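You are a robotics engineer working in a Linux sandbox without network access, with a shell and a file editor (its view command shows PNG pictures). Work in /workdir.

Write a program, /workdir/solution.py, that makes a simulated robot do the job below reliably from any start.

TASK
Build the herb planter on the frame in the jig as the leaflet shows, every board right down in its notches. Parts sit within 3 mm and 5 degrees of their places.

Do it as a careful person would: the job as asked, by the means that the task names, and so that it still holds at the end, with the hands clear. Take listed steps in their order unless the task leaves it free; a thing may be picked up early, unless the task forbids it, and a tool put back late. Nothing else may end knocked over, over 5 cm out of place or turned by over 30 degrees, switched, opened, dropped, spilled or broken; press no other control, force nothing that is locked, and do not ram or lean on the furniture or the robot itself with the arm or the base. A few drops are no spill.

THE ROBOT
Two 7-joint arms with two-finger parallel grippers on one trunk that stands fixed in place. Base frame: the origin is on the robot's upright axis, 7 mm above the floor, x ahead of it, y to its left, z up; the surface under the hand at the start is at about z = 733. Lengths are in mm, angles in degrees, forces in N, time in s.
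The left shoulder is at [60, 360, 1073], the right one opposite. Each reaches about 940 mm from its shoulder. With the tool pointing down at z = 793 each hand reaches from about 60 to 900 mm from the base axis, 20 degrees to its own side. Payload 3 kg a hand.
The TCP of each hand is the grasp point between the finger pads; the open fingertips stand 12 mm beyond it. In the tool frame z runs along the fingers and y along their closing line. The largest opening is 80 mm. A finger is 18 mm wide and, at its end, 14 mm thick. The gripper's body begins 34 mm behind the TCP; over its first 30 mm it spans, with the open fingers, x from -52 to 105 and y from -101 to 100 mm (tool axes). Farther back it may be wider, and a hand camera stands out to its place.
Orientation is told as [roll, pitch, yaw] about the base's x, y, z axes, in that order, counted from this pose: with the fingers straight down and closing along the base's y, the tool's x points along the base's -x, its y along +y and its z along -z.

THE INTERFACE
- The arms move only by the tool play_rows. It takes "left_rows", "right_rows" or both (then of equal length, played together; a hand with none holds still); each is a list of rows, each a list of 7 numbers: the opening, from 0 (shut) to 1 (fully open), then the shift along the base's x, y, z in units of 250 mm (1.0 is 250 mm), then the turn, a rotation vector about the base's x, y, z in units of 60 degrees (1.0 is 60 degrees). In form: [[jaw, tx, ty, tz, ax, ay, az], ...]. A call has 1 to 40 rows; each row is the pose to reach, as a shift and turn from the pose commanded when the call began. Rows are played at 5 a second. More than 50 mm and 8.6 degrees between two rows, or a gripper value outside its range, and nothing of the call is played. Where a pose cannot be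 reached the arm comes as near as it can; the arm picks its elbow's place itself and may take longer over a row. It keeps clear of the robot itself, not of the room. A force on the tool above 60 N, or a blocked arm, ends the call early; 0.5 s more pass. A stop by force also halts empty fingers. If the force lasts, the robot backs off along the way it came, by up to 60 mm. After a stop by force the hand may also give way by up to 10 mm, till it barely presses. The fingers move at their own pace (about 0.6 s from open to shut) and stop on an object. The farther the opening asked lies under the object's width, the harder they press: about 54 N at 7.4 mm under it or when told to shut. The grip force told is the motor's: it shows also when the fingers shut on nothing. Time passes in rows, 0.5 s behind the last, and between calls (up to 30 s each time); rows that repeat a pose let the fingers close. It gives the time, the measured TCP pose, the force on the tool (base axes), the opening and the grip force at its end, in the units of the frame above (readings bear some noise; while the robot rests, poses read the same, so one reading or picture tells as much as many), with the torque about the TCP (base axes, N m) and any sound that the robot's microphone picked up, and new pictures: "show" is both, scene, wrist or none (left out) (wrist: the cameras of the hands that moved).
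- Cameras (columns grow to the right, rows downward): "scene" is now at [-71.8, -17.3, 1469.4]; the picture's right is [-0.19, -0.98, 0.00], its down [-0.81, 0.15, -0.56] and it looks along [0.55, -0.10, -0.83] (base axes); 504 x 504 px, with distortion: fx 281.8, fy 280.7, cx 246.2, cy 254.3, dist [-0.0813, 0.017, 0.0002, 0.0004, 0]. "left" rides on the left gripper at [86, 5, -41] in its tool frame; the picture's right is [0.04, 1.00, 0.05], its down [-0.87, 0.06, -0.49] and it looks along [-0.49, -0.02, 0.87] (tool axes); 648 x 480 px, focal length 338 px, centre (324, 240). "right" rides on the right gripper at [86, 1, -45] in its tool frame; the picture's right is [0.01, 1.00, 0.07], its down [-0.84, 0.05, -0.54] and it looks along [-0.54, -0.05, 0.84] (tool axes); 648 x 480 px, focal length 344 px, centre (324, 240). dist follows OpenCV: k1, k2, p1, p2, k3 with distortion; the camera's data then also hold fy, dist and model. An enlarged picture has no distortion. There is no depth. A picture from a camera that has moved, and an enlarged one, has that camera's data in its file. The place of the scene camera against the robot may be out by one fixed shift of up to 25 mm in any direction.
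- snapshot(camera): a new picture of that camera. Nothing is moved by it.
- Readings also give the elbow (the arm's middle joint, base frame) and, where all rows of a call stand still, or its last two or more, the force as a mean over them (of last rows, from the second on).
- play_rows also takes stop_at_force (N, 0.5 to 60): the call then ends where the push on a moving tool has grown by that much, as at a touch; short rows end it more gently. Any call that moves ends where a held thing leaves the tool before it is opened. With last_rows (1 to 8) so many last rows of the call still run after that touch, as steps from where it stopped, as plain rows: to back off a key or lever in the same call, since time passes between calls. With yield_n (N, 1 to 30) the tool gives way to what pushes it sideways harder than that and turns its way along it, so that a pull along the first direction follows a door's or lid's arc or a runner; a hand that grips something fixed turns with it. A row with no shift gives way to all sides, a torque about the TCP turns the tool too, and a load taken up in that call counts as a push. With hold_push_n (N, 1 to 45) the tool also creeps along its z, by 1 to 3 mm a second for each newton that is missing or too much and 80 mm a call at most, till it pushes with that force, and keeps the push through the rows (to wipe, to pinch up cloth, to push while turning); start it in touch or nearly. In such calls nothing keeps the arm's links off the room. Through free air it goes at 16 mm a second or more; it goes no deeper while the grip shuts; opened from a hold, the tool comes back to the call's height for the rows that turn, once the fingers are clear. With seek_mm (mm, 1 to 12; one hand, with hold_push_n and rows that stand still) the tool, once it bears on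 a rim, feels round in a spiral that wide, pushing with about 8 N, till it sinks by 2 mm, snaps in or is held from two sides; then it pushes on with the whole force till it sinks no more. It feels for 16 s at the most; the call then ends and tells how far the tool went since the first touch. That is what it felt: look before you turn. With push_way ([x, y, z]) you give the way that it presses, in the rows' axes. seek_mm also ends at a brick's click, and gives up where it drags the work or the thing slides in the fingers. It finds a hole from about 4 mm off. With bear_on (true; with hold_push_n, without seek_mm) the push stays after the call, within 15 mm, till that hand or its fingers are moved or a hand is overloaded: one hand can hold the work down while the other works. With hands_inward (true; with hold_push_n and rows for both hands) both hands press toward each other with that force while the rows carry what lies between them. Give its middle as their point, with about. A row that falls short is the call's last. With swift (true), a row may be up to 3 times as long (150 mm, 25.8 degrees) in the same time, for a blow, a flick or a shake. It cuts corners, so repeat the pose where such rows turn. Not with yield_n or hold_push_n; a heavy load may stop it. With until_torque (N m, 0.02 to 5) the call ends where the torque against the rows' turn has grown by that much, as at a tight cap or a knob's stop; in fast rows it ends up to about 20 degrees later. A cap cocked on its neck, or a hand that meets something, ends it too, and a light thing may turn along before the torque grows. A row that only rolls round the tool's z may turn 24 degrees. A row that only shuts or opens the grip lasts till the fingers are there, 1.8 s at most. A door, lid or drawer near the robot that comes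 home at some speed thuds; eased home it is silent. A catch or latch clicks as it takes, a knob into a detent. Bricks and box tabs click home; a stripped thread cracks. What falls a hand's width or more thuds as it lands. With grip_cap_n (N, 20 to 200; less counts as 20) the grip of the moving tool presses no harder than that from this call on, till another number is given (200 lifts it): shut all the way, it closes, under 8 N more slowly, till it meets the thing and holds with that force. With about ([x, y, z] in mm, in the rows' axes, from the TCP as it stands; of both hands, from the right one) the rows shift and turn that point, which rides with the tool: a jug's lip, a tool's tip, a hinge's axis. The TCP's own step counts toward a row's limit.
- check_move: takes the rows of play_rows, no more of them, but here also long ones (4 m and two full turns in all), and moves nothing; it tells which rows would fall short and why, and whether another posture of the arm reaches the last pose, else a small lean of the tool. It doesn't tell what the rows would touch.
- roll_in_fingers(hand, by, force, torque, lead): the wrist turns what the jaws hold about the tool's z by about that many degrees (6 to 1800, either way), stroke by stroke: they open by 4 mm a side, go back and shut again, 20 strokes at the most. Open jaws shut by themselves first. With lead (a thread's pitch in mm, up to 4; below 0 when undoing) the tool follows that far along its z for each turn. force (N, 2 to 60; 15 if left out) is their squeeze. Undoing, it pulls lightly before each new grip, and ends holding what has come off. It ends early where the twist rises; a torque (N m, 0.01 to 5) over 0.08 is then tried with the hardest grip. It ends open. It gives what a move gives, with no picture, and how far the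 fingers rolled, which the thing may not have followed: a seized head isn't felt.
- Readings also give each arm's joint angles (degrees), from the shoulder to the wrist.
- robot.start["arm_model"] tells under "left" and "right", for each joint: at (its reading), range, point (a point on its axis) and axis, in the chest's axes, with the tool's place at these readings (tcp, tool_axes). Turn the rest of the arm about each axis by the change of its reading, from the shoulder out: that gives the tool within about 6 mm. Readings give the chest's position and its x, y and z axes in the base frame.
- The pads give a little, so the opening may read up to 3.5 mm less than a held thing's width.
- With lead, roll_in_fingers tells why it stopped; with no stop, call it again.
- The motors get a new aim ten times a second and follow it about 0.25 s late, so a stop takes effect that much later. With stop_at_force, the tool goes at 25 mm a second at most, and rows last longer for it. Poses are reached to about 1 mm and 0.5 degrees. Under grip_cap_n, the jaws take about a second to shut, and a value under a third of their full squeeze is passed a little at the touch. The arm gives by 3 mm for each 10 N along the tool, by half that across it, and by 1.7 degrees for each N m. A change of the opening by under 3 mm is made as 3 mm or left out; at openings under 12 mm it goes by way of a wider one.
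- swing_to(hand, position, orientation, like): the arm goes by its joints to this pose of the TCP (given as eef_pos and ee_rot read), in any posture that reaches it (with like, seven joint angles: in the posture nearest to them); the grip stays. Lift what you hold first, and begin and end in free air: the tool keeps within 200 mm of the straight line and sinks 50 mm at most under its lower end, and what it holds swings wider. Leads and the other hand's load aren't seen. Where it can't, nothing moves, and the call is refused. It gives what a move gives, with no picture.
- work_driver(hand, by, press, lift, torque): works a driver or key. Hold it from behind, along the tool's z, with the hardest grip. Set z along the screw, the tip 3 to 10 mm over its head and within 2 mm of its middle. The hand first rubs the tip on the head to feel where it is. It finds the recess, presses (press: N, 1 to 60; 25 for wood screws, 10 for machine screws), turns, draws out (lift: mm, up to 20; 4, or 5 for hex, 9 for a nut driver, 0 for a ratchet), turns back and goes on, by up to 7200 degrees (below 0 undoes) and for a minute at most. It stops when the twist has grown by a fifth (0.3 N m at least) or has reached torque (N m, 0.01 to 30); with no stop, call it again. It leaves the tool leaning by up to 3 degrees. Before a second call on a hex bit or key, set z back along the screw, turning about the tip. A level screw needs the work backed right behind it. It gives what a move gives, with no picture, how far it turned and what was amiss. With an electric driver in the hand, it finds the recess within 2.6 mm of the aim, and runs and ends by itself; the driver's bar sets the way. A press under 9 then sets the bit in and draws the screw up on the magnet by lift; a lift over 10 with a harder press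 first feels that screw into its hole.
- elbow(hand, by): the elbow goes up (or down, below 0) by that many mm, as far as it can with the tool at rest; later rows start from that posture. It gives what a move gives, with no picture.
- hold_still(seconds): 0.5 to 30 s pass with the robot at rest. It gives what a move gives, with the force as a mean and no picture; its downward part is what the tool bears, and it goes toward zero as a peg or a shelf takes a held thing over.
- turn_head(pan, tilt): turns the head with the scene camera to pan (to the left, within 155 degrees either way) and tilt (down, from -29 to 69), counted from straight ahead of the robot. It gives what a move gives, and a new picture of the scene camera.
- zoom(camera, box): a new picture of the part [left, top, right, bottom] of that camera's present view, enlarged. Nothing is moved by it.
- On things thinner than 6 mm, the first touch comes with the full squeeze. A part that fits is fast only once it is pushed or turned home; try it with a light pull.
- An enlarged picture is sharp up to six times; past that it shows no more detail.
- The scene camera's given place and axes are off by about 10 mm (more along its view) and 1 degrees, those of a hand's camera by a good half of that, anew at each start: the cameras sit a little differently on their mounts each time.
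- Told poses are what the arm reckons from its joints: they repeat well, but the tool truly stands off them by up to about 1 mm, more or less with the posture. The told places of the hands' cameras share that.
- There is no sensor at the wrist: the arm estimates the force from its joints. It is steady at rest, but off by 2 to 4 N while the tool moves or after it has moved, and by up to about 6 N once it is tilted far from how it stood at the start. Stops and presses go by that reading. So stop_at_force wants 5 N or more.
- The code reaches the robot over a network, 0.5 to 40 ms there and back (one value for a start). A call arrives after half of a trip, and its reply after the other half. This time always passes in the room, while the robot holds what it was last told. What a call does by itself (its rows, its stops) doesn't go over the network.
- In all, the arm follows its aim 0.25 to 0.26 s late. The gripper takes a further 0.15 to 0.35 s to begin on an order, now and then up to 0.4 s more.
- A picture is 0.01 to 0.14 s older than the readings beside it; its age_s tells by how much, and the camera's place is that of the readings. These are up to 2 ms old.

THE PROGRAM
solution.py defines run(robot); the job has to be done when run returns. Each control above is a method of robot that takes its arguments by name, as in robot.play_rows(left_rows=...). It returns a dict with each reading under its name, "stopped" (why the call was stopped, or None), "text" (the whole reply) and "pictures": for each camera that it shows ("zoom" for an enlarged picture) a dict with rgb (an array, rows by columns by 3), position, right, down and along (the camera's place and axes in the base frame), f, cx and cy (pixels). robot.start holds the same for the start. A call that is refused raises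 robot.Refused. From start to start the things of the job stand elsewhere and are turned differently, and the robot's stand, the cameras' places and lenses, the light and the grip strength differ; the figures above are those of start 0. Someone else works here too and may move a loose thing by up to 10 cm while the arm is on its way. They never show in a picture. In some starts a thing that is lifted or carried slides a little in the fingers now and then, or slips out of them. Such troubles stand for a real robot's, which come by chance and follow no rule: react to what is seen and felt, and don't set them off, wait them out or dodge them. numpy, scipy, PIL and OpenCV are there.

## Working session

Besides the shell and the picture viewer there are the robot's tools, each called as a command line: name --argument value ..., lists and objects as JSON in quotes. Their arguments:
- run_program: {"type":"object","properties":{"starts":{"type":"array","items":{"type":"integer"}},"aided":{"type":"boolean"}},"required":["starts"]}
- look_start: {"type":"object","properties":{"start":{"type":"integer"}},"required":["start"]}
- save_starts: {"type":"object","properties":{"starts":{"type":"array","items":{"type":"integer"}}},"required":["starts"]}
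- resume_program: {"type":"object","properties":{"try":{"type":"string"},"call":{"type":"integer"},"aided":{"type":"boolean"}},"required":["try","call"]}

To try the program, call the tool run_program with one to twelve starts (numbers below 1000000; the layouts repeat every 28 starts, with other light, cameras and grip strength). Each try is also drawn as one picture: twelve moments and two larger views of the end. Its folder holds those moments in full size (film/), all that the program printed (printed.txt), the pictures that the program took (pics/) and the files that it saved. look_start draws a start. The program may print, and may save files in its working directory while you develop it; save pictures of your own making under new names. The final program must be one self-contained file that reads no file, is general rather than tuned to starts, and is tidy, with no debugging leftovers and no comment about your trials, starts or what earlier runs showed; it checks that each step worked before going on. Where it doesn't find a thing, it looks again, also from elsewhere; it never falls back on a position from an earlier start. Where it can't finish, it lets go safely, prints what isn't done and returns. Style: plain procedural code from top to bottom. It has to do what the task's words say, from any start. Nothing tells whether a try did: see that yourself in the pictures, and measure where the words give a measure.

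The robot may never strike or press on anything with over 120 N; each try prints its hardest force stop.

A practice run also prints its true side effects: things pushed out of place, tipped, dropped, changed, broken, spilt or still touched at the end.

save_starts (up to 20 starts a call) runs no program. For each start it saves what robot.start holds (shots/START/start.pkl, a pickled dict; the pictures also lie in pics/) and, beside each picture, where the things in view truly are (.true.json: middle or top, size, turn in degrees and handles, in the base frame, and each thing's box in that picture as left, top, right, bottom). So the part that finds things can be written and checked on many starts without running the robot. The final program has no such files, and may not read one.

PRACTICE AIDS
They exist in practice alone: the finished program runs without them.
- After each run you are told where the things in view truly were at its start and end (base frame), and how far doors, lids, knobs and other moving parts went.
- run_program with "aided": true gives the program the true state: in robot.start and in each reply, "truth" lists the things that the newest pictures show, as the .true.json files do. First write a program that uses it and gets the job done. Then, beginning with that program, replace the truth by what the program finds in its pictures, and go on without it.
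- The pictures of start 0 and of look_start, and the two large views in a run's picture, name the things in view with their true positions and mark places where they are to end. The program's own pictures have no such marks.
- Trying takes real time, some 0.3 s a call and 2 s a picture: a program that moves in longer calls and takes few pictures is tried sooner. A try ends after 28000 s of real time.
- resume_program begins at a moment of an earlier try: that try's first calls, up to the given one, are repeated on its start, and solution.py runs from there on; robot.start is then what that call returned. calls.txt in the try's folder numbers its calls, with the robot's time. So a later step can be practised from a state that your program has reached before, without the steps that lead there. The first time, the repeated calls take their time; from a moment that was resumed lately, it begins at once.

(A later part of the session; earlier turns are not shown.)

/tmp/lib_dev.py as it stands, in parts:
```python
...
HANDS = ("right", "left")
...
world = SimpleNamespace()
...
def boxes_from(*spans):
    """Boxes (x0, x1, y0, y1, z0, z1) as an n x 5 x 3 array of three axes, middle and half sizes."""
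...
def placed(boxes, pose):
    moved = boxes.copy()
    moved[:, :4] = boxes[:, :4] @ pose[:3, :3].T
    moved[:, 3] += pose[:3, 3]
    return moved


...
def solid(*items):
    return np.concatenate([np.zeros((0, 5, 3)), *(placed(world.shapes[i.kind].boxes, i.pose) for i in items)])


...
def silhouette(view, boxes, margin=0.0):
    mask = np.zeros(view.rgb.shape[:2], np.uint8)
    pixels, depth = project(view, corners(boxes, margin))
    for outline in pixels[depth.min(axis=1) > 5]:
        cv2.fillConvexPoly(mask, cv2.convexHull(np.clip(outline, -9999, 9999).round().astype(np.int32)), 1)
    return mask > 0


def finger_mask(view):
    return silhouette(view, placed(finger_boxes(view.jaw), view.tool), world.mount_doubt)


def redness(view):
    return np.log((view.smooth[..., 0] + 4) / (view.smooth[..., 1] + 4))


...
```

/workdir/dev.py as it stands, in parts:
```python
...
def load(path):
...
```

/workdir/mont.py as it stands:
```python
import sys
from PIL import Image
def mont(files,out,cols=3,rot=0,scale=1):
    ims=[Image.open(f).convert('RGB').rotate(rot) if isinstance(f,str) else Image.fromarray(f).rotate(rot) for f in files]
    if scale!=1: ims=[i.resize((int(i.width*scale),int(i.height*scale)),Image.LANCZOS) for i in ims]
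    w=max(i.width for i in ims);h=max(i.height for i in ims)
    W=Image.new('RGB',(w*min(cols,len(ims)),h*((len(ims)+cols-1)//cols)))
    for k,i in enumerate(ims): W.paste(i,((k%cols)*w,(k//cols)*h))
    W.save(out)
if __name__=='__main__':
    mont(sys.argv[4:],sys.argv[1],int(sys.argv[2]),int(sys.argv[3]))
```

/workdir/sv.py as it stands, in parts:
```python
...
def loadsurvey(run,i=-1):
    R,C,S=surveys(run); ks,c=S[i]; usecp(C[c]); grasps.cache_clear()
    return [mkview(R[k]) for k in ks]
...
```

```bash
cd /workdir && cat src/h_plan.py src/j_job.py
```

```text
# ---------------------------------------------------------------- planning

def of_kind(kind, items):
    return [item for item in items if item.kind == kind]


def without(part, items):
    return [item for item in items if item is not part]


def planter_seats():
    """The places of all parts, in the leaflet's order."""
    places = [("slat", x, 0, 28.6, 90) for x in (-60, 0, 60)]
    for course in range(6):
        z = 28.7 + COURSE * course
        places += [("short", side * END_X, 0, z, 90) if course % 2 else ("long", 0, side * WALL_Y, z, 0) for side in (1, -1)]
    for kind, z in (("strip", 28.7 + 5.5 * COURSE), ("cap", 28.7 + 5.5 * COURSE + 17.5)):
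        places += [(kind, 0, side * WALL_Y, z, 0) for side in (1, -1)]
    return [thing(kind, world.frame.pose @ shift(*np.multiply(place, world.scale)) @ turn(z=yaw))
            for kind, *place, yaw in places]


def obstacles(*items):
    """The bench, the fixed things, what is built, and these items."""
    bench = boxes_from((0, 1500, -1500, 1500, world.bench - 100, world.bench))
    return np.concatenate([bench, solid(*world.fixed, *world.built, *items)])


def hand_is_clear(tool, jaw, boxes, margin=0.0):
    room = gaps(placed(hand_boxes(jaw), tool), boxes, margin + 5) - margin
    return room[:8].min() > 1.2 and room[8:].min() > 4


def free_opening(tool, width, boxes):
    """The widest useful opening round a part of this width at which the hand touches nothing, or None."""
    if not hand_is_clear(tool, width + 3, boxes):
        return None
    return next(width + extra for extra in (16, 10, 6, 3) if hand_is_clear(tool, width + 2 * extra - 3, boxes))


@functools.cache
def grasps(kind, on_side):
    """Ways to take such a part from above, best first; tool is the tool's pose against the part's level pose."""
    shape = world.shapes[kind]
    length, across, height = shape.half[[0, 2, 1] if on_side else [0, 1, 2]]
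    own = placed(shape.boxes, turn(x=90 * on_side))
    gaps_in_rim = {"long": [END_X], "short": [WALL_Y], "strip": [END_X, 55]}.get(kind, []) if on_side else []
    offsets = [*np.arange(0, length - 16, 11.5 * world.scale), length - 9]
    offsets = [o for o in offsets if all(abs(o - at * world.scale) > 14 for at in gaps_in_rim)]
    deepest = min(18.0, 2 * height - 2.5)
    depths = [deepest] + [depth * world.scale - 1.5 for depth in (10.8, 7.3, 5.7) if depth < deepest]
    best_offset, best_pitch = (23, 20) if length > 100 else (0, 10) if length > 60 else (0, 0)
    found = []
    for offset, pitch, roll, depth in itertools.product({*offsets, *np.negative(offsets)}, range(-20, 41, 10),
                                                        (0, -6, 6, -11, 11), depths):
        tool = turn(x=roll) @ turn(y=pitch) @ DOWN
        tips = corners(placed(finger_boxes(2 * across + 6), tool))[..., 2].min(axis=1)[[0, 4]]
        tool = shift(-offset + 6 * np.sin(np.radians(pitch)), 0, height - depth - tips.min()) @ tool
        hold = depth - np.ptp(tips) - 6 * abs(np.sin(np.radians(pitch)))
        if hold > 2 and gaps(placed(hand_boxes(80)[8:], tool), own).min() > 5:
            cost = abs(offset - best_offset) / 30 + abs(pitch - best_pitch) / 15 + abs(roll) / 3 + 20 / hold
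            found += [SimpleNamespace(tool=turn(z=yaw) @ tool, width=2 * across, cost=cost, hold=hold, square=not roll,
                                      central=abs(offset) < 0.5 * length) for yaw in (0, 180)]
    return sorted(found, key=lambda grasp: grasp.cost)


def way_into_seat(hand, grip, seat, spare=0.0):
    """The seat's pose, turned as the hand can best serve it with the part at grip, and the tool's pose there; or None."""
    boxes = obstacles(*world.loose)
    ways = [(pose, pose @ inverse(grip)) for pose in (seat.pose @ turned for turned in symmetries(seat.kind))]
    ways = [(pose, tool) for pose, tool in ways if tool[2, 2] < -0.7 and in_reach(hand, shift(z=-spare) @ tool)
            and hand_is_clear(shift(z=-spare) @ tool, 2 * half(seat)[1] + 2 * spare, boxes, -1)]
    return min(ways, key=lambda way: strain(hand, way[1]), default=None)


def way_to_hand_over(giver, kind, grip):
    """The giver's pose, the part's pose and the taker's grasp for turning the part up between the hands; or None."""
    taker = OTHER[giver]
    station = shift(490, 0, world.bench + 225) @ turn(x=-45 * SIDE[taker])
    for turned in symmetries(kind):
        tool = station @ turned @ inverse(grip)
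        if tool[2, 2] < -0.3 and at_ease(giver, tool):
            boxes = placed(hand_boxes(2 * world.shapes[kind].half[2] + 12), tool)
            for grasp in grasps(kind, False):
                taking = station @ grasp.tool
                if (grasp.square and grasp.hold > 8 and at_ease(taker, taking)
                        and hand_is_clear(taking, grasp.width + 16, boxes, HAND_GAP)):
                    return tool, station, grasp
    return None


def open_grasps(part, others, limit=np.inf):
    """The grasps of the part that a hand reaches without touching anything, as (grasp, hand, tool, opening)."""
    boxes, level = obstacles(*others), level_pose(part)
    hands = [hand for hand in HANDS if np.linalg.norm(part.pose[:3, 3] - shoulder(hand)) < 1080]
    for grasp, hand in itertools.product(grasps(part.kind, up_axis(part) == 1), hands):
        if grasp.cost > limit:
            return
        tool = level @ grasp.tool
        if in_reach(hand, tool) and (jaw := free_opening(tool, grasp.width, boxes)):
            yield grasp, hand, tool, jaw


def plan_pick(part, seat=None):
    """The best grasp of the part, preferring one that serves its next step; or None."""
    best = SimpleNamespace(cost=np.inf)
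    least = 0 if right_way_up(part) else 1.5
    for grasp, hand, tool, jaw in open_grasps(part, without(part, world.loose)):
        if grasp.cost + least >= best.cost:
            break
        grip = inverse(tool) @ part.pose
        cost = grasp.cost + 6 / (jaw - grasp.width) + strain(hand, tool)
        if cost + least >= best.cost:
            continue
        if right_way_up(part):
            way = seat and grasp.square and grasp.central and way_into_seat(hand, grip, seat, 2.0)
            cost += strain(hand, way[1]) if way else 4 * bool(seat)
        else:
            way = grasp.square and grasp.hold > 6 and way_to_hand_over(hand, part.kind, grip)
            cost += way[2].cost / 2 + (not way[2].central) if way else 7
        if cost < best.cost:
            best = SimpleNamespace(hand=hand, part=part, grasp=grasp, grip=grip, jaw=jaw, cost=cost, serves=bool(way))
    return best if best.cost < np.inf else None


def plan_slide(part, limit):
    """Hand, tool pose and shift for sliding the part under the fingertips to where a grasp costs under limit."""
    others = without(part, world.loose)
    boxes, level = obstacles(*others), level_pose(part)
    length, height = half(part)[[0, up_axis(part)]]
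    usual = grasps(part.kind, up_axis(part) == 1)[0]
    touches = []
    for hand, along, pitch, yaw in itertools.product(HANDS, (0, -0.4, 0.4, -0.75, 0.75), (15, 28, 40), range(0, 181, 15)):
        spot = apply(level, (along * length, 0, height))
        out = spot - shoulder(hand)
        tool = (shift(*spot) @ turn(z=np.degrees(np.arctan2(out[1], out[0])) - yaw * SIDE[hand]) @ turn(y=pitch)
                @ shift(-9, 0, 12) @ DOWN)
        if in_reach(hand, tool) and hand_is_clear(tool, 0, boxes, 2):
            touches.append((strain(hand, tool) + 0.5 * abs(along), hand, tool))
    for _, hand, tool in sorted(touches, key=lambda touch: touch[0])[:3]:
        pulls = []
        for angle in np.radians(range(0, 360, 15)):
            for distance in range(10, 161, 10):
                pull = shift(distance * np.cos(angle), distance * np.sin(angle))
                if not (gaps(placed(solid(part), pull), boxes[1:]).min() > 2 and in_reach(hand, pull @ tool)
                        and hand_is_clear(pull @ tool, 0, boxes)):
                    break
                room = gaps(placed(hand_boxes(usual.width + 12), pull @ level @ usual.tool), boxes[1:])
                too_far = max(posture(hand, shift(*(pull @ level)[:3, 3]) @ DOWN)[0] - 680, 0)
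                pulls.append((too_far - min(room[8:].min(), 15) - 8 * min(room[:8].min(), 3) + 0.1 * distance, pull))
        for _, pull in sorted(pulls, key=lambda pull: pull[0])[:3]:
            if any(open_grasps(thing(part.kind, pull @ part.pose), others, limit)):
                return hand, tool, pull
    return None


def free_spot(hand, next_hand):
    """The tool pose that sets the held part down on open bench that the next hand reaches; or None."""
    part = thing(world.held[hand].kind, DOWN @ world.held[hand].pose)
    lying = inverse(part.pose) @ level_pose(part)
    boxes = obstacles(*world.loose)
    keep_off = placed(boxes_from((-235, 235, -175, 900, 0, 100)), world.jig.pose)
    spots = apply(world.jig.pose, [(x, y, 0) for x in range(-560, 561, 20) for y in range(-350, 100, 20)])
    spots = [spot for spot in spots if all(280 < np.linalg.norm((spot - shoulder(h))[:2]) < 740 for h in (hand, next_hand))]
    spots.sort(key=lambda spot: np.hypot(spot[0] - 430, spot[1] - 420 * SIDE[hand] * (hand == next_hand)))
    for room, spot, yaw in itertools.product((36, 22), spots, (90, 0, 30, 60, 120, 150)):
        place = shift(*spot) @ shift(z=half(part)[up_axis(part)]) @ turn(z=heading(world.jig.pose) + yaw)
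        body = solid(thing(part.kind, place @ inverse(lying)))
        outline = corners(body).reshape(-1, 3)
        if (sample(world.bare, cells(outline)).min() > room and apply(inverse(world.jig.pose), outline)[:, 1].min() > -365
                and gaps(body, keep_off).min() > 0 and gaps(body, boxes[1:], 50).min() > room):
            tools = [place @ turn(z=flip) @ inverse(world.held[hand].pose @ lying) for flip in (0, 180)]
            tools = [tool for tool in tools if tool[2, 2] < -0.5 and in_reach(hand, tool) and hand_is_clear(tool, 60, boxes, -3)]
            if tools and strain(hand, best := min(tools, key=lambda tool: strain(hand, tool))) < 1:
                return best
    return None


# ---------------------------------------------------------------- the job

def bring(plan, seat=None):
    """Takes the part, turns it up if need be, and puts it into the seat, or else down nearer; tells if it is in."""
    pick(plan)
    hand = plan.hand
    if plan.serves and not right_way_up(plan.part):
        hand = hand_over(hand)
    if seat and plan.serves and abs(inverse(world.held[hand].pose)[0, 3]) < 55 and put_in(hand, seat):
        check_seated(hand, seat)
        return True
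    next_hand = hand if not seat else "left" if seat.pose[1, 3] > 0 else "right"
    if free_spot(hand, next_hand) is not None:
        set_down(hand, next_hand)
    else:
        set_down(hand, hand)
        free_up(min(world.loose, key=lambda part: np.hypot(part.pose[0, 3] - 420, part.pose[1, 3])))
    return False


def free_up(part):
    """Brings out a part that is hard to get at, or else takes its nearest neighbour away."""
    plan = plan_pick(part)
    cost = plan.grasp.cost if plan else np.inf
    if cost > AWKWARD + 2 and (stroke := plan_slide(part, cost - 2)):
        slide(part, *stroke)
    elif plan:
        bring(plan)
    else:
        neighbours = sorted(without(part, world.loose), key=lambda other: gaps(solid(other), solid(part), 200).min())
        if not (plan := next(filter(None, map(plan_pick, neighbours[:4])), None)):
            raise Setback(f"a {NAMES[part.kind]} cannot be reached")
        bring(plan)


def advance(seat):
    """Does the next thing that filling the seat takes; tells whether it is filled."""
    parts = of_kind(seat.kind, world.loose)
    if not parts:
        raise Setback(f"no {NAMES[seat.kind]} was found")
    plans = filter(None, (plan_pick(part, seat) for part in parts))
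    plan = min(plans, key=lambda plan: plan.cost + apart(plan.part.pose, world.jig.pose)[0] / 25, default=None)
    shut_in = [part for part in without(plan and plan.part, world.loose) if not any(open_grasps(part, [seat], AWKWARD))]
    if plan and not shut_in:
        return bring(plan, seat)
    free_up(min(shut_in or parts, key=lambda part: part.pose[0, 3]))
    return False


def clear_hands():
    """Sets down what is still held, and parks both hands."""
    for hand in sorted(HANDS, key=lambda hand: bool(world.held[hand])):
        if world.held[hand] and opening(hand) > 5:
            set_down(hand, hand)
        world.held[hand] = None
        park(hand)


def fill(seat):
    for _ in range(14):
        checkpoint() #DBG
        try:
            if advance(seat):
                return
        except Setback as setback:
            print("Looking again:", setback)
            note('SETBACK',setback) #DBG
            clear_hands()
            survey_again()
    raise GiveUp(f"a {NAMES[seat.kind]} could not be fitted")


def run(robot):
    world.robot, world.reply = robot, robot.start
    world.aim = {hand: tool_pose(hand) for hand in HANDS}
    world.jaw = {hand: 80.0 for hand in HANDS}
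    world.held = {hand: None for hand in HANDS}
    world.bracket = {hand: inverse(tool_pose(hand)) @ told_camera(robot.start["pictures"][hand]) for hand in HANDS}
    world.mount, world.mount_doubt = {hand: np.eye(4) for hand in HANDS}, 9.0
    world.grey, world.shapes, world.built = {}, {}, []
    try:
        first_survey()
        build()
        print("The planter is built.")
    except GiveUp as reason:
        print(f"Not done: {reason}; {sum(KIT.values()) - len(world.built)} parts are not fitted.")
    clear_hands()


def build():
    for seat in planter_seats()[len(world.built):]:
        if seat.kind == "cap":
            seat.pose = at_height(world.built[-2].pose, seat.pose[2, 3])
        fill(seat)
```

```bash
cd /workdir && cat src/i_act.py; cat src/z_dev.py; cat mk.py ed.py ev.sh lg.sh sv.py
```

```text
# ---------------------------------------------------------------- handling

def held_part(hand):
    return thing(world.held[hand].kind, tool_pose(hand) @ world.held[hand].pose)


def go(hand, *goals, **options):
    """A move through free air that has to arrive, with what the hand holds."""
    if not move(hand, *goals, **options) or (world.held[hand] and opening(hand) < 5):
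        raise Setback(f"the {hand} hand was stopped: {world.reply['stopped'] or 'out of reach'}")


def feel(hand, goal, force=9.0, step=5.0):
    """A slow move, slowest at its end, that stops at a touch; gives how far short of the goal the tool is."""
    way = difference(goal, world.aim[hand])[0]
    way /= np.linalg.norm(way)
    near = shift(*-9 * way) @ goal
    play(hand, waypoints(hand, world.aim[hand], [near], step) + waypoints(hand, near, [goal], 2.0), stop_at_force=force)
    note('feel',np.concatenate(difference(tool_pose(hand),goal)),world.reply[hand+'_wrist_force'],world.reply['stopped']) #DBG
    return difference(goal, tool_pose(hand))[0] @ way


def rise(hand, by, step=12.0):
    go(hand, shift(z=by) @ world.aim[hand], step=step, settle=0)


def route(hand, goal):
    """Up, across above all that is on the bench and clear of the leaflet, and down to the goal."""
    top = corners(solid(world.frame, *world.built, *world.loose))[..., 2].max() + 35
    load = np.concatenate([hand_boxes(80), solid(*filter(None, [world.held[hand]]))])
    legs = []
    for pose in (world.aim[hand], goal):
        above = shift(z=max(top - corners(placed(load, pose))[..., 2].min(), 0)) @ pose
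        behind = max((inverse(world.jig.pose) @ pose)[1, 3] - 70, 0)
        legs.append([above, shift(*-behind * world.jig.pose[:3, 1]) @ above])
    return *legs[0], *legs[1][::-1], goal


def travel(hand, goal):
    if not hand_is_clear(goal, world.jaw[hand], obstacles(*world.loose), -1):
        raise Setback("there is no room for the hand")
    if not world.held[OTHER[hand]]:
        park(OTHER[hand])
    way, spin = difference(goal, world.aim[hand])
    if np.linalg.norm(way[:2]) < 12 and np.linalg.norm(spin) < 5:
        return go(hand, goal, step=20.0)
    if not can_follow(hand, *route(hand, goal)):
        note('DETOUR',world.reply[hand + "_joint angles"],goal[:3,3],[np.abs([posture(hand,p) for p in waypoints(hand,world.aim[hand],route(hand,goal))]).__getattribute__(f)(axis=0) for f in ('min','max')]) #DBG
        park(hand)
    return go(hand, *route(hand, goal))


def confirm(hand, part, span=4.0):
    """Looks at the part again from close by, since it may have been moved."""
    view = snap(hand)
    seen = fit_on_bench(thing(part.kind, part.pose), [view], obstacles(*without(part, world.loose))[1:], span)
    fresh, world.just_surveyed = world.just_surveyed, False
    note('confirm',part.kind,np.concatenate(difference(seen.pose,part.pose)),seen.score,surprising(view,part)) #DBG
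    if seen.score < 0.35 + span / 100 or (not fresh and surprising(view, part)):
        raise Setback("things are not where they were")
    part.pose = seen.pose


def grip(hand, width):
    """Shuts the fingers; tells whether they hold something of this width."""
    set_jaw(hand, 0)
    note('grip',opening(hand),width,world.reply[hand+'_gripper_force'],world.reply[hand+'_wrist_force']) #DBG
    return -4.5 < opening(hand) - width < 3.5


def let_go(hand, extra):
    set_jaw(hand, opening(hand) + extra)
    part, world.held[hand] = held_part(hand), None
    return part


def pick(plan):
    hand, part = plan.hand, plan.part
    note('PICK',hand,part.kind,up_axis(part),part.pose[:3,3],'grip',plan.grip[:3,3],'jaw',plan.jaw,'cost',plan.cost,plan.serves) #DBG
    world.jaw[hand] = plan.jaw
    travel(hand, shift(z=70) @ part.pose @ inverse(plan.grip))
    confirm(hand, part)
    tool = part.pose @ inverse(plan.grip)
    go(hand, shift(z=35) @ tool)
    if feel(hand, tool) > 2.5 or not grip(hand, plan.grasp.width):
        set_jaw(hand, plan.jaw)
        raise Setback("the part could not be gripped")
    world.held[hand] = thing(part.kind, plan.grip)
    world.loose = without(part, world.loose)
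    rise(hand, 45)


def measure_grip(hand):
    """Finds how the part lies in the fingers now; gives the view."""
    view, held = snap(hand), world.held[hand]
    seen = thing(held.kind, view.tool @ held.pose)
    free = np.array([1, 0, 1, 0, 1, 0] if abs(held.pose[1, 1]) > 0.7 else [1, 1, 0, 0, 0, 1])
    fit(seen, [view], solid(), 0.5 + 2 * free, reaches=(12, 8, 5, 4))
    note('in hand',np.concatenate(difference(inverse(view.tool@held.pose)@seen.pose,np.eye(4))),seen.score) #DBG
    held.pose = inverse(view.tool) @ seen.pose
    return view


def set_down(hand, next_hand):
    """Sets the held part down on open bench, trying another spot if something is in the way."""
    for _ in range(3):
        measure_grip(hand)
        if (tool := free_spot(hand, next_hand)) is None:
            break
        note('SET DOWN',tool[:3,3]) #DBG
        travel(hand, shift(z=55) @ tool)
        if feel(hand, shift(z=-2) @ tool) < 9:
            part = let_go(hand, 16)
            level = level_pose(part)
            foot = shift(*level[:2, 3], world.bench + half(part)[up_axis(part)]) @ turn(z=heading(level))
            world.loose.append(thing(part.kind, foot @ inverse(level) @ part.pose))
            return rise(hand, 45, step=20.0)
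        world.bare[np.linalg.norm(GRID - tool[:2, 3], axis=2) < 60] = 0
        rise(hand, 45)
    raise GiveUp("there is no free room on the bench")


def hand_over(giver):
    """Passes a part that lay on its side to the other hand, which takes it by its upper edge."""
    taker, kind = OTHER[giver], world.held[giver].kind
    tool, station, grasp = way_to_hand_over(giver, kind, world.held[giver].pose)
    note('HAND OVER',tool[:3,3],(station@grasp.tool)[:3,3],grasp.cost) #DBG
    travel(giver, tool)
    world.jaw[taker] = grasp.width + 16
    go(taker, station @ shift(z=70) @ grasp.tool)
    views = [measure_grip(giver), snap(taker)]
    part = thing(kind, min((held_part(giver).pose @ s for s in symmetries(kind)), key=lambda pose: apart(pose, station)[1]))
    fit(part, views[1:], placed(hand_boxes(opening(giver)), tool_pose(giver)), [2, 2, 2, 1, 1, 1], reaches=(10, 6, 4, 3))
    note('seen by taker',np.concatenate(difference(inverse(station)@part.pose,np.eye(4))),part.score) #DBG
    go(taker, part.pose @ shift(z=28) @ grasp.tool)
    if feel(taker, part.pose @ grasp.tool) > 3 or not grip(taker, grasp.width):
        set_jaw(taker, grasp.width + 16)
        go(taker, part.pose @ shift(z=70) @ grasp.tool)
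        raise Setback("the part could not be handed over")
    world.held[taker] = thing(kind, inverse(grasp.tool))
    let_go(giver, 12)
    go(giver, world.aim[giver] @ shift(z=-90), step=20.0)
    park(giver)
    return taker


def slide(part, hand, tool, pull):
    """Presses lightly on the part with the shut fingers and draws it over the bench."""
    note('SLIDE',hand,part.kind,tool[:3,3],tool[:3,2],pull[:3,3]) #DBG
    world.jaw[hand] = 0.0
    against_part = inverse(part.pose) @ tool
    travel(hand, shift(z=60) @ tool)
    confirm(hand, part)
    tool = part.pose @ against_part
    go(hand, shift(z=15) @ tool)
    feel(hand, shift(z=-5) @ tool, force=25.0, step=2.5)
    tool = at_height(tool, tool_pose(hand)[2, 3] - 7)
    play(hand, [tool] + waypoints(hand, tool, [pull @ tool], step=5.0), stop_at_force=25.0)
    note('slid',np.concatenate(difference(tool_pose(hand),pull@tool)),world.reply[hand+'_wrist_force'],world.reply['stopped']) #DBG
    part.pose = shift(*difference(tool_pose(hand), tool)[0][:2]) @ part.pose
    rise(hand, 60)
    confirm(hand, part, 20.0)


def planter_offset(view, seat, blockers):
    """The shift from where the planter is known to be to where this view shows it."""
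    world.shapes["planter"] = joined([world.frame, *world.built], seat.pose)
    seen = fit(thing("planter", seat.pose), [view], np.concatenate([solid(world.jig), blockers]),
               [1, 1, 1, 0.1, 0.1, 0.3], reaches=(7, 5, 3, 3))
    note('planter',np.concatenate(difference(inverse(seat.pose)@seen.pose,np.eye(4))),seen.score) #DBG
    return seen.pose @ inverse(seat.pose)


def put_in(hand, seat):
    """Lowers the held part into the seat and lets go; tells whether it went down."""
    planter = solid(world.frame, *world.built)
    sink = corners(planter[gaps(planter, solid(seat)) < 5])[..., 2].max() - corners(solid(seat))[..., 2].min()
    for dx, dy in ((0, 0), (0, 0), (1.2, 0.6), (-1.2, -0.6)):
        for height in (sink + 45, sink + 12):
            if not (way := way_into_seat(hand, world.held[hand].pose, seat)):
                return False
            place, tool = way
            travel(hand, shift(z=height) @ tool)
            view = measure_grip(hand)
        place = planter_offset(view, seat, solid(held_part(hand))) @ place
        tool = place @ shift(dx, dy) @ inverse(world.held[hand].pose)
        note('hover',np.concatenate(difference(tool_pose(hand),world.aim[hand]))) #DBG
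        go(hand, shift(z=sink + 4) @ tool, step=5.0)
        note('above',np.concatenate(difference(tool_pose(hand),shift(z=sink + 4) @ tool))) #DBG
        if feel(hand, shift(z=-3) @ tool, force=14.0, step=3.0) < 3 + min(4, sink / 2):
            let_go(hand, 7)
            rise(hand, 60)
            return True
        rise(hand, sink)
    raise Setback("the part does not go down")


def check_seated(hand, seat):
    """Looks at the part just put in, from above and from the side; tells whether it is down in its place."""
    views = [snap(hand)]
    aside = 85 * seat.pose[:3, 1] * np.sign(seat.pose[:3, 1] @ (shoulder(hand) - seat.pose[:3, 3]))
    move(hand, shift(*aside) @ world.aim[hand])
    views.append(snap(hand))
    for view in views:
        back = inverse(planter_offset(view, seat, solid(seat)))
        view.told, view.tool = back @ view.told, back @ view.tool
    seen = fit(thing(seat.kind, seat.pose), views, obstacles()[1:], [2, 2, 2, 1, 2, 2], reaches=(7, 5, 3, 3))
    way, spin = difference(inverse(seat.pose) @ seen.pose, np.eye(4))
    note('SEATED',seat.kind,len(world.built),way,spin,seen.score) #DBG
    if seen.score < 0.35 or np.abs(way).max() > 2.5 or np.abs(spin).max() > 3:
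        raise Setback("the part is not down in its place")
    world.built.append(thing(seat.kind, seat.pose @ shift(*way[:2]) @ turn(z=spin[2])))


# ================= dev harness
import pickle, time, copy, traceback, os
np.set_printoptions(precision=2,suppress=True,linewidth=200)
class _Proxy:
    def __init__(s,r): s._r=r; s.n=0; s.start=r.start; s.Refused=r.Refused; s.truth=r.start.get('truth'); s.t=0
    def __getattr__(s,name):
        f=getattr(s._r,name)
        def call(**k):
            s.n+=1
            r=f(**k)
            s.t=r.get('time',s.t)
            if r.get('truth'): s.truth=r['truth']
            if name=='play_rows' and (r.get('sound') or 'heard' in r['text'] or 'sound' in r['text']): note('SOUND',[l for l in r['text'].split('\n') if 'sound' in l or 'heard' in l])
            if name=='play_rows' and r['stopped'] and 'stop_at_force' not in k: note('STOP',r['stopped'])
            return r
        return call
def note(*a):
    print(f"{world.robot.n:4d} {world.robot.t:6.1f}",*[round(float(x),2) if isinstance(x,(float,np.floating)) else x for x in a],file=_LOG,flush=True)
def _state():
    return {k:v for k,v in vars(world).items() if k not in('robot','reply','shapes','bare')}|{'leaflet_shape':world.shapes.get('leaflet')}
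def _dump(x):
    with open('states.pkl','ab') as f: pickle.dump(x,f)
def checkpoint():
    note('--- checkpoint',len(world.built),'elbows',world.reply['left_elbow'],world.reply['right_elbow'])
    _dump(('cp',world.robot.n,_state(),cv2.imencode('.png',np.uint8(np.minimum(world.bare,60)))[1],{k:world.robot.start[k] for k in('arm_model','chest position')}))
    if len(world.built)>=STOP_AT or _SET[0]>MAX_SETBACKS: raise GiveUp('dev stop')
_snap=snap
def snap(hand):
    v=_snap(hand)
    _dump(('view',world.robot.n,_state(),{k:x for k,x in vars(v).items() if k not in('rgb','smooth')},world.robot.truth))
    return v
_SET=[0]; _again=survey_again
def survey_again():
    _SET[0]+=1
    if _SET[0]<=MAX_SETBACKS: _again()
_play=play; _D=SimpleNamespace(rng=None,left=None,n=0,at=[],picks=0)
def play(hand,poses,**o):
    if _D.left is not None and world.held[hand] and not o and poses[0] is not poses[-1]:
        if _D.left<len(poses):
            i=_D.left; _D.left=None
            if i: _play(hand,poses[:i])
            note('TEST DROP',world.held[hand].kind,held_part(hand).pose[:3,3])
            world.jaw[hand]=opening(hand)+5; _play(hand,(poses[i:]+poses[-1:]*3)[:4]); set_jaw(hand,0); _D.n+=1
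            return False
        _D.left-=len(poses)
    return _play(hand,poses,**o)
_pick=pick
def pick(plan):
    if _D.rng is None:
        _D.rng=np.random.default_rng(int(abs(world.jig.pose[0,3]*1000))+DROPS)
        _D.at=list(_D.rng.choice(np.arange(1,21),DROPS,replace=False))
    _D.picks+=1; _D.left=None
    _pick(plan)
    if _D.picks in _D.at: _D.left=int(_D.rng.integers(0,16))
def scenes():
    global STOP_AT
    rng=_D.rng=np.random.default_rng(int(abs(world.jig.pose[0,3]*1000))); STOP_AT=int(rng.choice([0,0,1,2,3,4,5,7,9,11]))
    try: _build()
    except GiveUp: pass
    done=[]
    for k in range(3):
        for p in rng.permutation(world.loose):
            if all(np.linalg.norm(p.pose[:2,3]-d)>230 for d in done) and right_way_up(p) and (plan:=plan_pick(p)) and plan.cost<6: break
        else: break
        try:
            pick(plan); hand=plan.hand
            goal=at_height(world.aim[hand],world.bench+150+10*len(world.built)); goal[:2,3]=world.jig.pose[:2,3]; goal=goal@turn(z=rng.uniform(-30,30))
            n=len(waypoints(hand,world.aim[hand],route(hand,goal))); _D.left=int(n*rng.uniform(*[(0,.4),(.1,.6),(.6,1)][k]))
            travel(hand,goal)
        except Setback as e: note('SETBACK',e)
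        done.append(world.aim[plan.hand][:2,3]); world.held[plan.hand]=None; world.just_surveyed=True
    STOP_AT=99; checkpoint(); survey_again(); checkpoint()
_build=build
def build(): scenes() if DROPS<0 else _build()
_run=run
def run(robot):
    global _LOG
    _LOG=open('log.txt','w')
    robot=_Proxy(robot)
    try:
        if RESUME:
            _,n,st,bare,start=pickle.loads(RESUME)
            robot.start=dict(robot.start)|start; robot.n=n
            world.shapes={'leaflet':st.pop('leaflet_shape')}; vars(world).update(st); set_scale(world.scale)
            world.bare=np.float32(cv2.imdecode(bare,0)); world.robot=robot; world.reply=robot.start
            if 'left_eef_pos' not in world.reply: world.reply=robot.hold_still(seconds=0.5)
            try: build()
            except GiveUp as e: print('gave up',e)
            clear_hands()
        else: _run(robot)
    except Exception:
        note(traceback.format_exc())
        print('CRASH')
    note('END',len(world.built))
    print(' '*3000)
# build solution.py: mk.py final | mk.py [stop=N] [set=N] [resume=DIR:CALL]
import sys,glob,pickle
a=dict(x.split('=') for x in sys.argv[1:] if '=' in x)
src=''.join(open(f).read() for f in sorted(glob.glob('/workdir/src/[a-m]_*.py')))
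def records(d):
    with open(d+'/states.pkl','rb') as f:
        while True:
            try: yield pickle.load(f)
            except EOFError: return
if __name__=='__main__':
    if 'final' in sys.argv:
        src=''.join(l for l in src.splitlines(True) if '#DBG' not in l)
    else:
        res=None
        if 'resume' in a:
            d,n=a['resume'].split(':'); res=pickle.dumps([r for r in records('/workdir/runs/'+d) if r[0]=='cp' and r[1]==int(n)][0])
        src+=open('/workdir/src/z_dev.py').read()+f"\nSTOP_AT={a.get('stop',99)}; MAX_SETBACKS={a.get('set',99)}; DROPS={a.get('drops',0)}; RESUME={res!r}\n"
    compile(src,'solution.py','exec'); open('/workdir/solution.py','w').write(src); print(len(src.splitlines()),'lines')
def sub(f,*pairs):
    import glob
    p=glob.glob(f'/workdir/src/{f}_*.py')[0]; s=open(p).read()
    for a,b in zip(pairs[::2],pairs[1::2]):
        assert s.count(a)==1,(f,a,s.count(a))
        s=s.replace(a,b)
    open(p,'w').write(s)
def func(f,name,new):
    import glob,re
    p=glob.glob(f'/workdir/src/{f}_*.py')[0]; s=open(p).read()
    m=re.search(r'^def '+name+r'\(.*?\n(?=\n\n\S|\n*\Z)',s,re.S|re.M); assert m,name
    open(p,'w').write(s[:m.start()]+new.strip('\n')+'\n'+s[m.end():])
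# events of a run: ev.sh 016
for d in runs/$1_start*; do echo "== $d: $(grep -c PICK $d/log.txt) picks, $(grep -c 'HAND OVER' $d/log.txt) handovers, $(grep -c SLIDE $d/log.txt) slides; $(head -c 2000 $d/printed.txt | grep -v '^ *$' | tail -1 | cut -c1-100)"; grep -E "SETBACK|WOUND|TEST DROP|STOP|SHORT|SWING|DETOUR|SOUND|Error|END|loose|passed its limit|FALLEN" $d/log.txt | sed 's/; the commanded pose.*//; s/  */ /g' | cut -c1-${2:-190}; done
# short log
grep -v "in hand\|planter \|hover\|above\|checkpoint" runs/$1/log.txt | sed 's/stopped in row.*asked.*/STOPPED/; s/  */ /g' | cut -c1-150
# survey views of a run: surveys(run) -> list of (views, checkpoint after)
from rv import *
import dev
dev.note=note
def surveys(run):
    R=runviews(run); C=cps(run); out=[]; cur=[]
    ends=[int(l.split()[0]) for l in open(f'/workdir/runs/{run}/log.txt') if ' loose [' in l]
    last=0
    for e in ends:
        ks=[k for k in R if last<k<=e and R[k][0][3]['told'][2,3]>1090 and R[k][0][3]['jaw']>75]
        c=[k for k in C if k>=e]
        if c: out.append((ks,min(c)))
        last=e
    return R,C,out
def loadsurvey(run,i=-1):
    R,C,S=surveys(run); ks,c=S[i]; usecp(C[c]); grasps.cache_clear()
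    return [mkview(R[k]) for k in ks]
def truths(views):
    T={}
    for v in views:
        for t in v.truth or []:
            if t['name'] in NAME: T[(t['name'],*np.round(np.array(t['centre'])/3))]=t
    out=[]
    for t in T.values():
        if all(np.linalg.norm(np.subtract(t['centre'],u['centre']))>4 for u in out): out.append(t)
    return out
def showmap(views,items,path='/tmp/m.png',k=1):
    w=wood_map(views); im=np.dstack([np.uint8(127+127*w)]*3)
    for it in items:
        cv2.polylines(im,[cv2.convexHull(cells(corners(solid(it))).reshape(-1,2).round().astype(np.int32))],True,(255,0,0),1)
    im=im.transpose(1,0,2)[::-1,::-1]; Image.fromarray(im).save(path); return im
```

```bash
cd /workdir && cat rv.py dev.py rv2.py t11.py; ls; ls runs | tail -30
```

```text
# helpers to load the views of a run: from rv import *; R=runviews('010_start18'); v=use(R[call])
from dev import *
import mk,json
def runviews(d):
    d='/workdir/runs/'+d
    pics=[p for p in sorted(glob.glob(d+'/pics/*.png'),key=lambda p:int(p.split('/')[-1].split('_')[0])) if not p.split('/')[-1].startswith('000')]
    recs=[r for r in mk.records(d) if r[0]=='view']
    pics=pics[-len(recs):] if len(pics)>=len(recs) else pics
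    return {r[1]:(r,p) for r,p in zip(recs,pics)}
def setworld(st):
    st=dict(st); ls=st.pop('leaflet_shape'); world.shapes={'leaflet':ls}; vars(world).update(st)
    if 'scale' in st: set_scale(world.scale)
def mkview(rp):
    r,p=rp; rgb=np.asarray(Image.open(p).convert('RGB'))
    return SimpleNamespace(rgb=rgb,smooth=cv2.GaussianBlur(np.float32(rgb),(0,0),0.8),truth=r[4],**r[3])
def use(rp):
    setworld(rp[0][2]); return mkview(rp)
def cps(d): return {r[1]:r for r in mk.records('/workdir/runs/'+d) if r[0]=='cp'}
def usecp(r):
    setworld(r[2]); world.bare=np.float32(cv2.imdecode(r[3],0)); world.robot=SimpleNamespace(start=r[4])
def note(*a): print(*a)
if __name__=='__main__':
    R=runviews(sys.argv[1]); ims=[]
    for c in sys.argv[2:]:
        v=use(R[int(c)]); its=[*world.fixed[:2],*world.built,*world.loose]
        if world.held[v.hand]: its.append(thing(world.held[v.hand].kind,v.tool@world.held[v.hand].pose))
        k=2 if len(sys.argv)<4 else 1.25 if len(sys.argv)<7 else 0.85
        ims.append(draw(v,its,k))
    n=1 if len(ims)==1 else 2 if len(ims)<5 else 3
    while len(ims)%n: ims.append(ims[0]*0)
    Image.fromarray(np.vstack([np.hstack(ims[i:i+n]) for i in range(0,len(ims),n)])).save('/tmp/v.png')
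import pickle,glob,numpy as np,cv2,time,sys
from mont import mont
from PIL import Image
_src=''.join(open(f).read() for f in sorted(glob.glob('/workdir/src/[a-m]_*.py')))
open('/tmp/lib_dev.py','w').write(_src)
exec(compile(_src,'/tmp/lib_dev.py','exec'))
np.set_printoptions(precision=2,suppress=True,linewidth=200)
def load(path):
    d,truth=pickle.load(open(path,'rb'))
    world.mount={h:np.eye(4) for h in HANDS}; world.mount_doubt=9.; world.grey={}; world.shapes={}
    world.robot=SimpleNamespace(start=d[0]['read'])
    views=[]; world.reply=d[0]['read']; world.bracket={p['cam']:inverse(tool_pose(p['cam']))@told_camera(p) for p in d[1:3]}
    for p in d:
        if p['cam'] in HANDS and p['position'][1]<(520 if 'start10' in path else 400):
            views.append(make_view(p['cam'],p))
    return views,truth
def loadcal(d):
    import os
    views,truth=load(d+'/pics.pkl')
    if not os.path.exists(d+'/cal.pkl'):
        P=None; calibrate(views); balance_colours(views); z=world.bench
        pickle.dump((world.mount,world.grey,P,z),open(d+'/cal.pkl','wb'))
    world.mount,world.grey,P,world.bench=pickle.load(open(d+'/cal.pkl','rb')); world.mount_doubt=2.
    return views,truth,P
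def draw(v,items,k=2,extra=None):
    im=cv2.resize(v.rgb,None,fx=k,fy=k,interpolation=cv2.INTER_CUBIC)
    for it in items:
        P,px,n=visible_edges(v,it,solid(*[o for o in items if o is not it]))
        for p in px: cv2.circle(im,tuple((((p+.5)*k-.5)*8).round().astype(int)),8,(0,255,255),-1,cv2.LINE_AA,3)
    return im[::-1,::-1].copy()
NAME={'floor slat':'slat','long notched board':'long','short notched board':'short','dowelled strip':'strip','dark cap rail':'cap'}

def sdir(s): return sorted(glob.glob(f'/workdir/runs/00[789]_start{s}'))[0]
# python rv2.py run:call ... -> /tmp/v.png
from rv import *
ims=[]
for a in sys.argv[1:]:
    run,c=a.split(':'); R=runviews(run); v=use(R[int(c)]); its=[*world.fixed[:2],*world.built,*world.loose]
    if world.held[v.hand]: its.append(thing(world.held[v.hand].kind,v.tool@world.held[v.hand].pose))
    k=2 if len(sys.argv)<3 else 1.1 if len(sys.argv)<6 else 0.8
    ims.append(draw(v,its,k))
n=1 if len(ims)==1 else 2 if len(ims)<5 else 3
while len(ims)%n: ims.append(ims[0]*0)
Image.fromarray(np.vstack([np.hstack(ims[i:i+n]) for i in range(0,len(ims),n)])).save('/tmp/v.png')
from sv import *
import os
for run in sys.argv[1:]:
    V=loadsurvey(run,0); o=[]
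    for h in HANDS:
        B=[];W=[];F=[];M=[]
        for v in [v for v in V if v.hand==h]:
            r=redness(v); fm=finger_mask(v)
            area=silhouette(v,placed(boxes_from(*[(x,x+100,y,y+100,0,0) for x in range(-600,600,100) for y in range(-370,200,100)]),world.jig.pose))
            allm=silhouette(v,solid(*world.fixed,*world.loose),4); pm=silhouette(v,solid(*world.loose),-2)
            b=r[area&~allm&~fm]; w=r[pm&~fm]
            if len(b)>3000: B.append(np.percentile(b,[5,50,95]))
            if len(w)>500: W.append(np.percentile(w,[2,50]))
            F.append(np.percentile(v.rgb[fm][:,0],90))
        B=np.array(B);W=np.array(W); b=np.median(B[:,1])
        o.append(f"{h[0]} grey{world.grey[h]-b:5.2f} bench {b:5.2f} sd {B[:,1].std():.2f} p95 {np.median(B[:,2])-b:.2f} wood {np.median(W[:,0])-b:.2f} {np.median(W[:,1])-b:.2f} R{np.median(F):.0f}")
    print(run[4:],' | '.join(o))
all20.sh
dev.py
ed.py
ev.sh
fk.py
lg.sh
mk.py
mont.py
pics
runs
rv.py
rv2.py
shots
solution.py
src
src_bak1
start0
sv.py
t1.py
t10.py
t11.py
t12.py
t13.py
t14.py
t15.py
t16.py
t2.py
t3.py
t4.py
t5.py
t6.py
t7.py
t8.py
t9.py
013_start0
014_start0
015_start0
015_start1
015_start18
015_start2
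015_start3
015_start4
016_start0
016_start1
016_start2
016_start3
016_start4
016_start5
016_start6
016_start7
016_start8
016_start9
017_start10
017_start11
017_start12
017_start13
017_start14
017_start15
017_start16
017_start17
017_start18
017_start19
017_start28
017_start29
```

```bash
cd /workdir && cat > t17.py <<'EOF'
from sv import *
for run in sys.argv[1:]:
    try: V=loadsurvey(run,0)
    except Exception as e: print(run,'ERR',e); continue
    o=[]
    for h in HANDS:
        B=[];W=[];Q=[];L=[];C=[]
        for v in [v for v in V if v.hand==h]:
            r=redness(v); fm=finger_mask(v)
            Q.append(np.percentile(r[~fm],25))
            pm=silhouette(v,solid(*world.loose),-2)
            w=r[pm&~fm]
            if len(w)>500: W.append(np.percentile(w,[2,50])); C.append((v.rgb[pm&~fm][:,0]>252).mean())
            if len(world.fixed)>2:
                lm=silhouette(v,placed(boxes_from((-90,90,0,0,5,40)),world.fixed[2].pose))&~fm
                if lm.sum()>300: L.append(np.median(r[lm]))
        b=np.median(Q); W=np.array(W)
        o.append(f"{h[0]} q25 {b:5.2f} sd {np.std(Q):.2f} wood {np.median(W[:,0])-b:.2f} {np.median(W[:,1])-b:.2f} clip {np.median(C):.2f} {np.max(C):.2f} leaf {np.median(L)-b if L else 9:.2f}")
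    print(run[4:],' | '.join(o))
EOF
(python t17.py 016_start{0,1,2,3,4,5,6,7,8,9} > /tmp/a.txt &  python t17.py 017_start{10,11,12,13,14,15,16,17,18,19,28,29} > /tmp/b.txt; wait); cat /tmp/a.txt /tmp/b.txt
```

```text
start0 r q25 -0.16 sd 0.02 wood 0.42 0.51 clip 0.00 0.00 leaf 0.24 | l q25 -0.17 sd 0.01 wood 0.38 0.44 clip 0.00 0.00 leaf 0.21
start1 r q25 -0.24 sd 0.02 wood 0.37 0.43 clip 0.00 0.00 leaf 0.20 | l q25 -0.22 sd 0.02 wood 0.37 0.44 clip 0.00 0.00 leaf 0.21
start2 r q25 -0.10 sd 0.01 wood 0.26 0.31 clip 0.00 0.00 leaf 0.15 | l q25 -0.14 sd 0.01 wood 0.30 0.36 clip 0.00 0.00 leaf 0.14
start3 r q25 -0.13 sd 0.01 wood 0.31 0.39 clip 0.00 0.00 leaf 0.18 | l q25 -0.12 sd 0.01 wood 0.31 0.39 clip 0.00 0.00 leaf 0.19
start4 r q25 -0.13 sd 0.01 wood 0.30 0.37 clip 0.00 0.00 leaf 0.19 | l q25 -0.07 sd 0.01 wood 0.38 0.44 clip 0.00 0.00 leaf 0.23
start5 r q25 -0.14 sd 0.01 wood 0.34 0.39 clip 0.00 0.06 leaf 0.21 | l q25 -0.12 sd 0.01 wood 0.31 0.37 clip 0.00 0.00 leaf 0.19
start6 r q25 -0.20 sd 0.01 wood 0.35 0.40 clip 0.00 0.01 leaf 0.21 | l q25 -0.14 sd 0.02 wood 0.32 0.37 clip 0.00 0.00 leaf 0.19
start7 r q25 -0.07 sd 0.01 wood 0.29 0.36 clip 0.00 0.00 leaf 0.16 | l q25 -0.10 sd 0.01 wood 0.34 0.39 clip 0.00 0.00 leaf 0.18
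start8 r q25 -0.22 sd 0.01 wood 0.42 0.48 clip 0.00 0.00 leaf 0.24 | l q25 -0.22 sd 0.02 wood 0.38 0.44 clip 0.00 0.00 leaf 0.22
start9 r q25 -0.18 sd 0.01 wood 0.33 0.40 clip 0.00 0.00 leaf 0.21 | l q25 -0.01 sd 0.01 wood 0.28 0.36 clip 0.03 0.39 leaf 0.17
start10 r q25 -0.23 sd 0.01 wood 0.32 0.37 clip 0.00 0.03 leaf 0.20 | l q25 -0.14 sd 0.02 wood 0.36 0.43 clip 0.00 0.18 leaf 0.21
start11 r q25 -0.22 sd 0.01 wood 0.31 0.39 clip 0.00 0.00 leaf 0.18 | l q25 -0.19 sd 0.01 wood 0.37 0.43 clip 0.00 0.00 leaf 0.19
start12 r q25 -0.14 sd 0.02 wood 0.31 0.37 clip 0.00 0.00 leaf 0.16 | l q25 -0.11 sd 0.01 wood 0.31 0.36 clip 0.00 0.00 leaf 0.15
start13 r q25 -0.11 sd 0.01 wood 0.37 0.44 clip 0.00 0.09 leaf 0.21 | l q25 -0.14 sd 0.02 wood 0.32 0.37 clip 0.00 0.01 leaf 0.16
start14 r q25 -0.15 sd 0.01 wood 0.30 0.37 clip 0.00 0.12 leaf 0.15 | l q25 -0.15 sd 0.01 wood 0.35 0.43 clip 0.00 0.01 leaf 0.17
start15 r q25 -0.13 sd 0.01 wood 0.28 0.37 clip 0.00 0.35 leaf 0.20 | l q25 -0.00 sd 0.01 wood 0.27 0.35 clip 0.00 0.02 leaf 0.18
start16 r q25 -0.14 sd 0.01 wood 0.27 0.37 clip 0.08 0.34 leaf 0.15 | l q25 -0.09 sd 0.01 wood 0.23 0.30 clip 0.03 0.24 leaf 0.10
start17 r q25 -0.13 sd 0.01 wood 0.30 0.35 clip 0.00 0.00 leaf 0.17 | l q25 -0.16 sd 0.01 wood 0.27 0.31 clip 0.00 0.00 leaf 0.16
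start18 r q25 -0.16 sd 0.01 wood 0.30 0.36 clip 0.00 0.00 leaf 0.19 | l q25 -0.15 sd 0.02 wood 0.29 0.33 clip 0.00 0.00 leaf 0.17
start19 r q25 -0.08 sd 0.01 wood 0.34 0.44 clip 0.00 0.00 leaf 0.18 | l q25 -0.06 sd 0.01 wood 0.32 0.41 clip 0.00 0.00 leaf 0.15
start28 r q25  0.31 sd 0.02 wood 0.33 0.51 clip 0.13 0.46 leaf 0.19 | l q25 -0.14 sd 0.01 wood 0.31 0.44 clip 0.00 0.00 leaf 0.18
start29 r q25 -0.11 sd 0.01 wood 0.24 0.34 clip 0.01 0.12 leaf 0.11 | l q25 -0.03 sd 0.01 wood 0.24 0.34 clip 0.00 0.03 leaf 0.11
```

```bash
cd /workdir && ls shots | tr '\n' ' '; cat > t18.py <<'EOF'
from dev import *
rows=[]
for s in sorted(map(int,__import__('os').listdir('shots'))):
    d=pickle.load(open(f'shots/{s}/start.pkl','rb'))
    for h in HANDS:
        rgb=np.asarray(d['pictures'][h]['rgb']); sm=cv2.GaussianBlur(np.float32(rgb),(0,0),.8)
        r=np.log((sm[...,0]+4)/(sm[...,1]+4)); q=np.percentile(r,25)
        clip=(rgb[...,0]>252); 
        rows.append((clip.mean(),s,h,q,np.percentile(r[clip],[5,50])-q if clip.sum()>50 else [9,9],(rgb[...,1]>252).mean(),np.median(rgb[r<=q],axis=0)))
rows.sort(key=lambda r:-r[0])
for r in rows[:14]: print(round(r[0],3),*r[1:3],round(r[3],2),*[np.round(x,3) for x in r[4:]])
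rows.sort(key=lambda r:r[6][1])
for r in rows[:5]: print(round(r[0],3),*r[1:3],round(r[3],2),*[np.round(x,3) for x in r[4:]])
EOF
python t18.py
```

```text
0 1 10 100 101 102 103 11 112 113 12 13 14 15 16 17 18 19 2 28 3 30 31 32 33 34 35 36 37 38 39 4 40 41 42 43 44 45 46 47 5 56 57 58 59 6 60 61 62 63 64 65 66 67 68 69 7 70 71 72 73 74 75 8 84 85 86 87 88 89 9 90 91 92 93 94 95 96 97 98 99 0.101 72 right -0.13 [0.13 0.16] 0.05 [117. 137. 114.]
0.089 72 left -0.1 [0.1  0.29] 0.036 [107. 125.  93.]
0.074 17 right -0.12 [0.12 0.12] 0.068 [100. 116. 103.]
0.073 28 right 0.31 [0.07 0.3 ] 0.0 [123.  91.  58.]
0.073 61 right -0.17 [0.17 0.17] 0.061 [121. 148. 137.]
0.065 101 left -0.11 [0.11 0.11] 0.056 [ 97. 113.  96.]
0.065 75 right -0.11 [0.11 0.11] 0.059 [100. 116.  96.]
0.065 56 left -0.17 [0.16 0.34] 0.027 [ 93. 113.  96.]
0.064 42 left -0.23 [0.23 0.41] 0.02 [ 94. 123.  98.]
0.064 71 left -0.1 [0.1 0.1] 0.057 [ 86. 101.  84.]
0.062 59 left -0.17 [0.17 0.37] 0.004 [ 99. 120.  89.]
0.061 65 right -0.09 [0.09 0.09] 0.053 [108. 121. 106.]
0.061 97 right -0.11 [0.11 0.11] 0.049 [112. 130.  94.]
0.054 12 right -0.13 [0.13 0.13] 0.042 [ 93. 110.  87.]
0.0 90 right -0.11 [9 9] 0.0 [60. 72. 59.]
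0.0 74 left -0.09 [9 9] 0.0 [65. 73. 59.]
0.0 84 left -0.05 [9 9] 0.0 [67. 74. 55.]
0.0 47 right -0.23 [9 9] 0.0 [57. 75. 54.]
0.0 93 left -0.21 [9 9] 0.0 [56. 75. 54.]
```

```bash
cd /workdir && cat > t18.py <<'EOF'
from dev import *
ims=[]
for s,h in ((72,'right'),(28,'right'),(61,'right'),(97,'right')):
    d=pickle.load(open(f'shots/{s}/start.pkl','rb'))
    rgb=np.asarray(d['pictures'][h]['rgb']); sm=cv2.GaussianBlur(np.float32(rgb),(0,0),.8)+4
    r=np.log(sm[...,0]/sm[...,1]); q=np.percentile(r,25)
    y=np.log(sm[...,1]/sm[...,2]); qy=np.median(y[r<=q])
    w=r-q-.15
    w2=np.where(sm[...,0]>250,np.maximum(w,y-qy+.05),w)
    f=lambda w:np.dstack([np.uint8(127+127*np.clip(w/.09,-1,1))]*3)
    ims.append(np.hstack([rgb,f(w),f(w2)])[::-1,::-1])
    print(q,qy)
Image.fromarray(cv2.resize(np.vstack(ims),None,fx=.6,fy=.6,interpolation=cv2.INTER_AREA)).save('/tmp/v.png')
EOF
python t18.py
```

```text
-0.12996548 0.17960371
0.30587086 0.43077463
-0.17077154 0.0729163
-0.108188346 0.30632776
```

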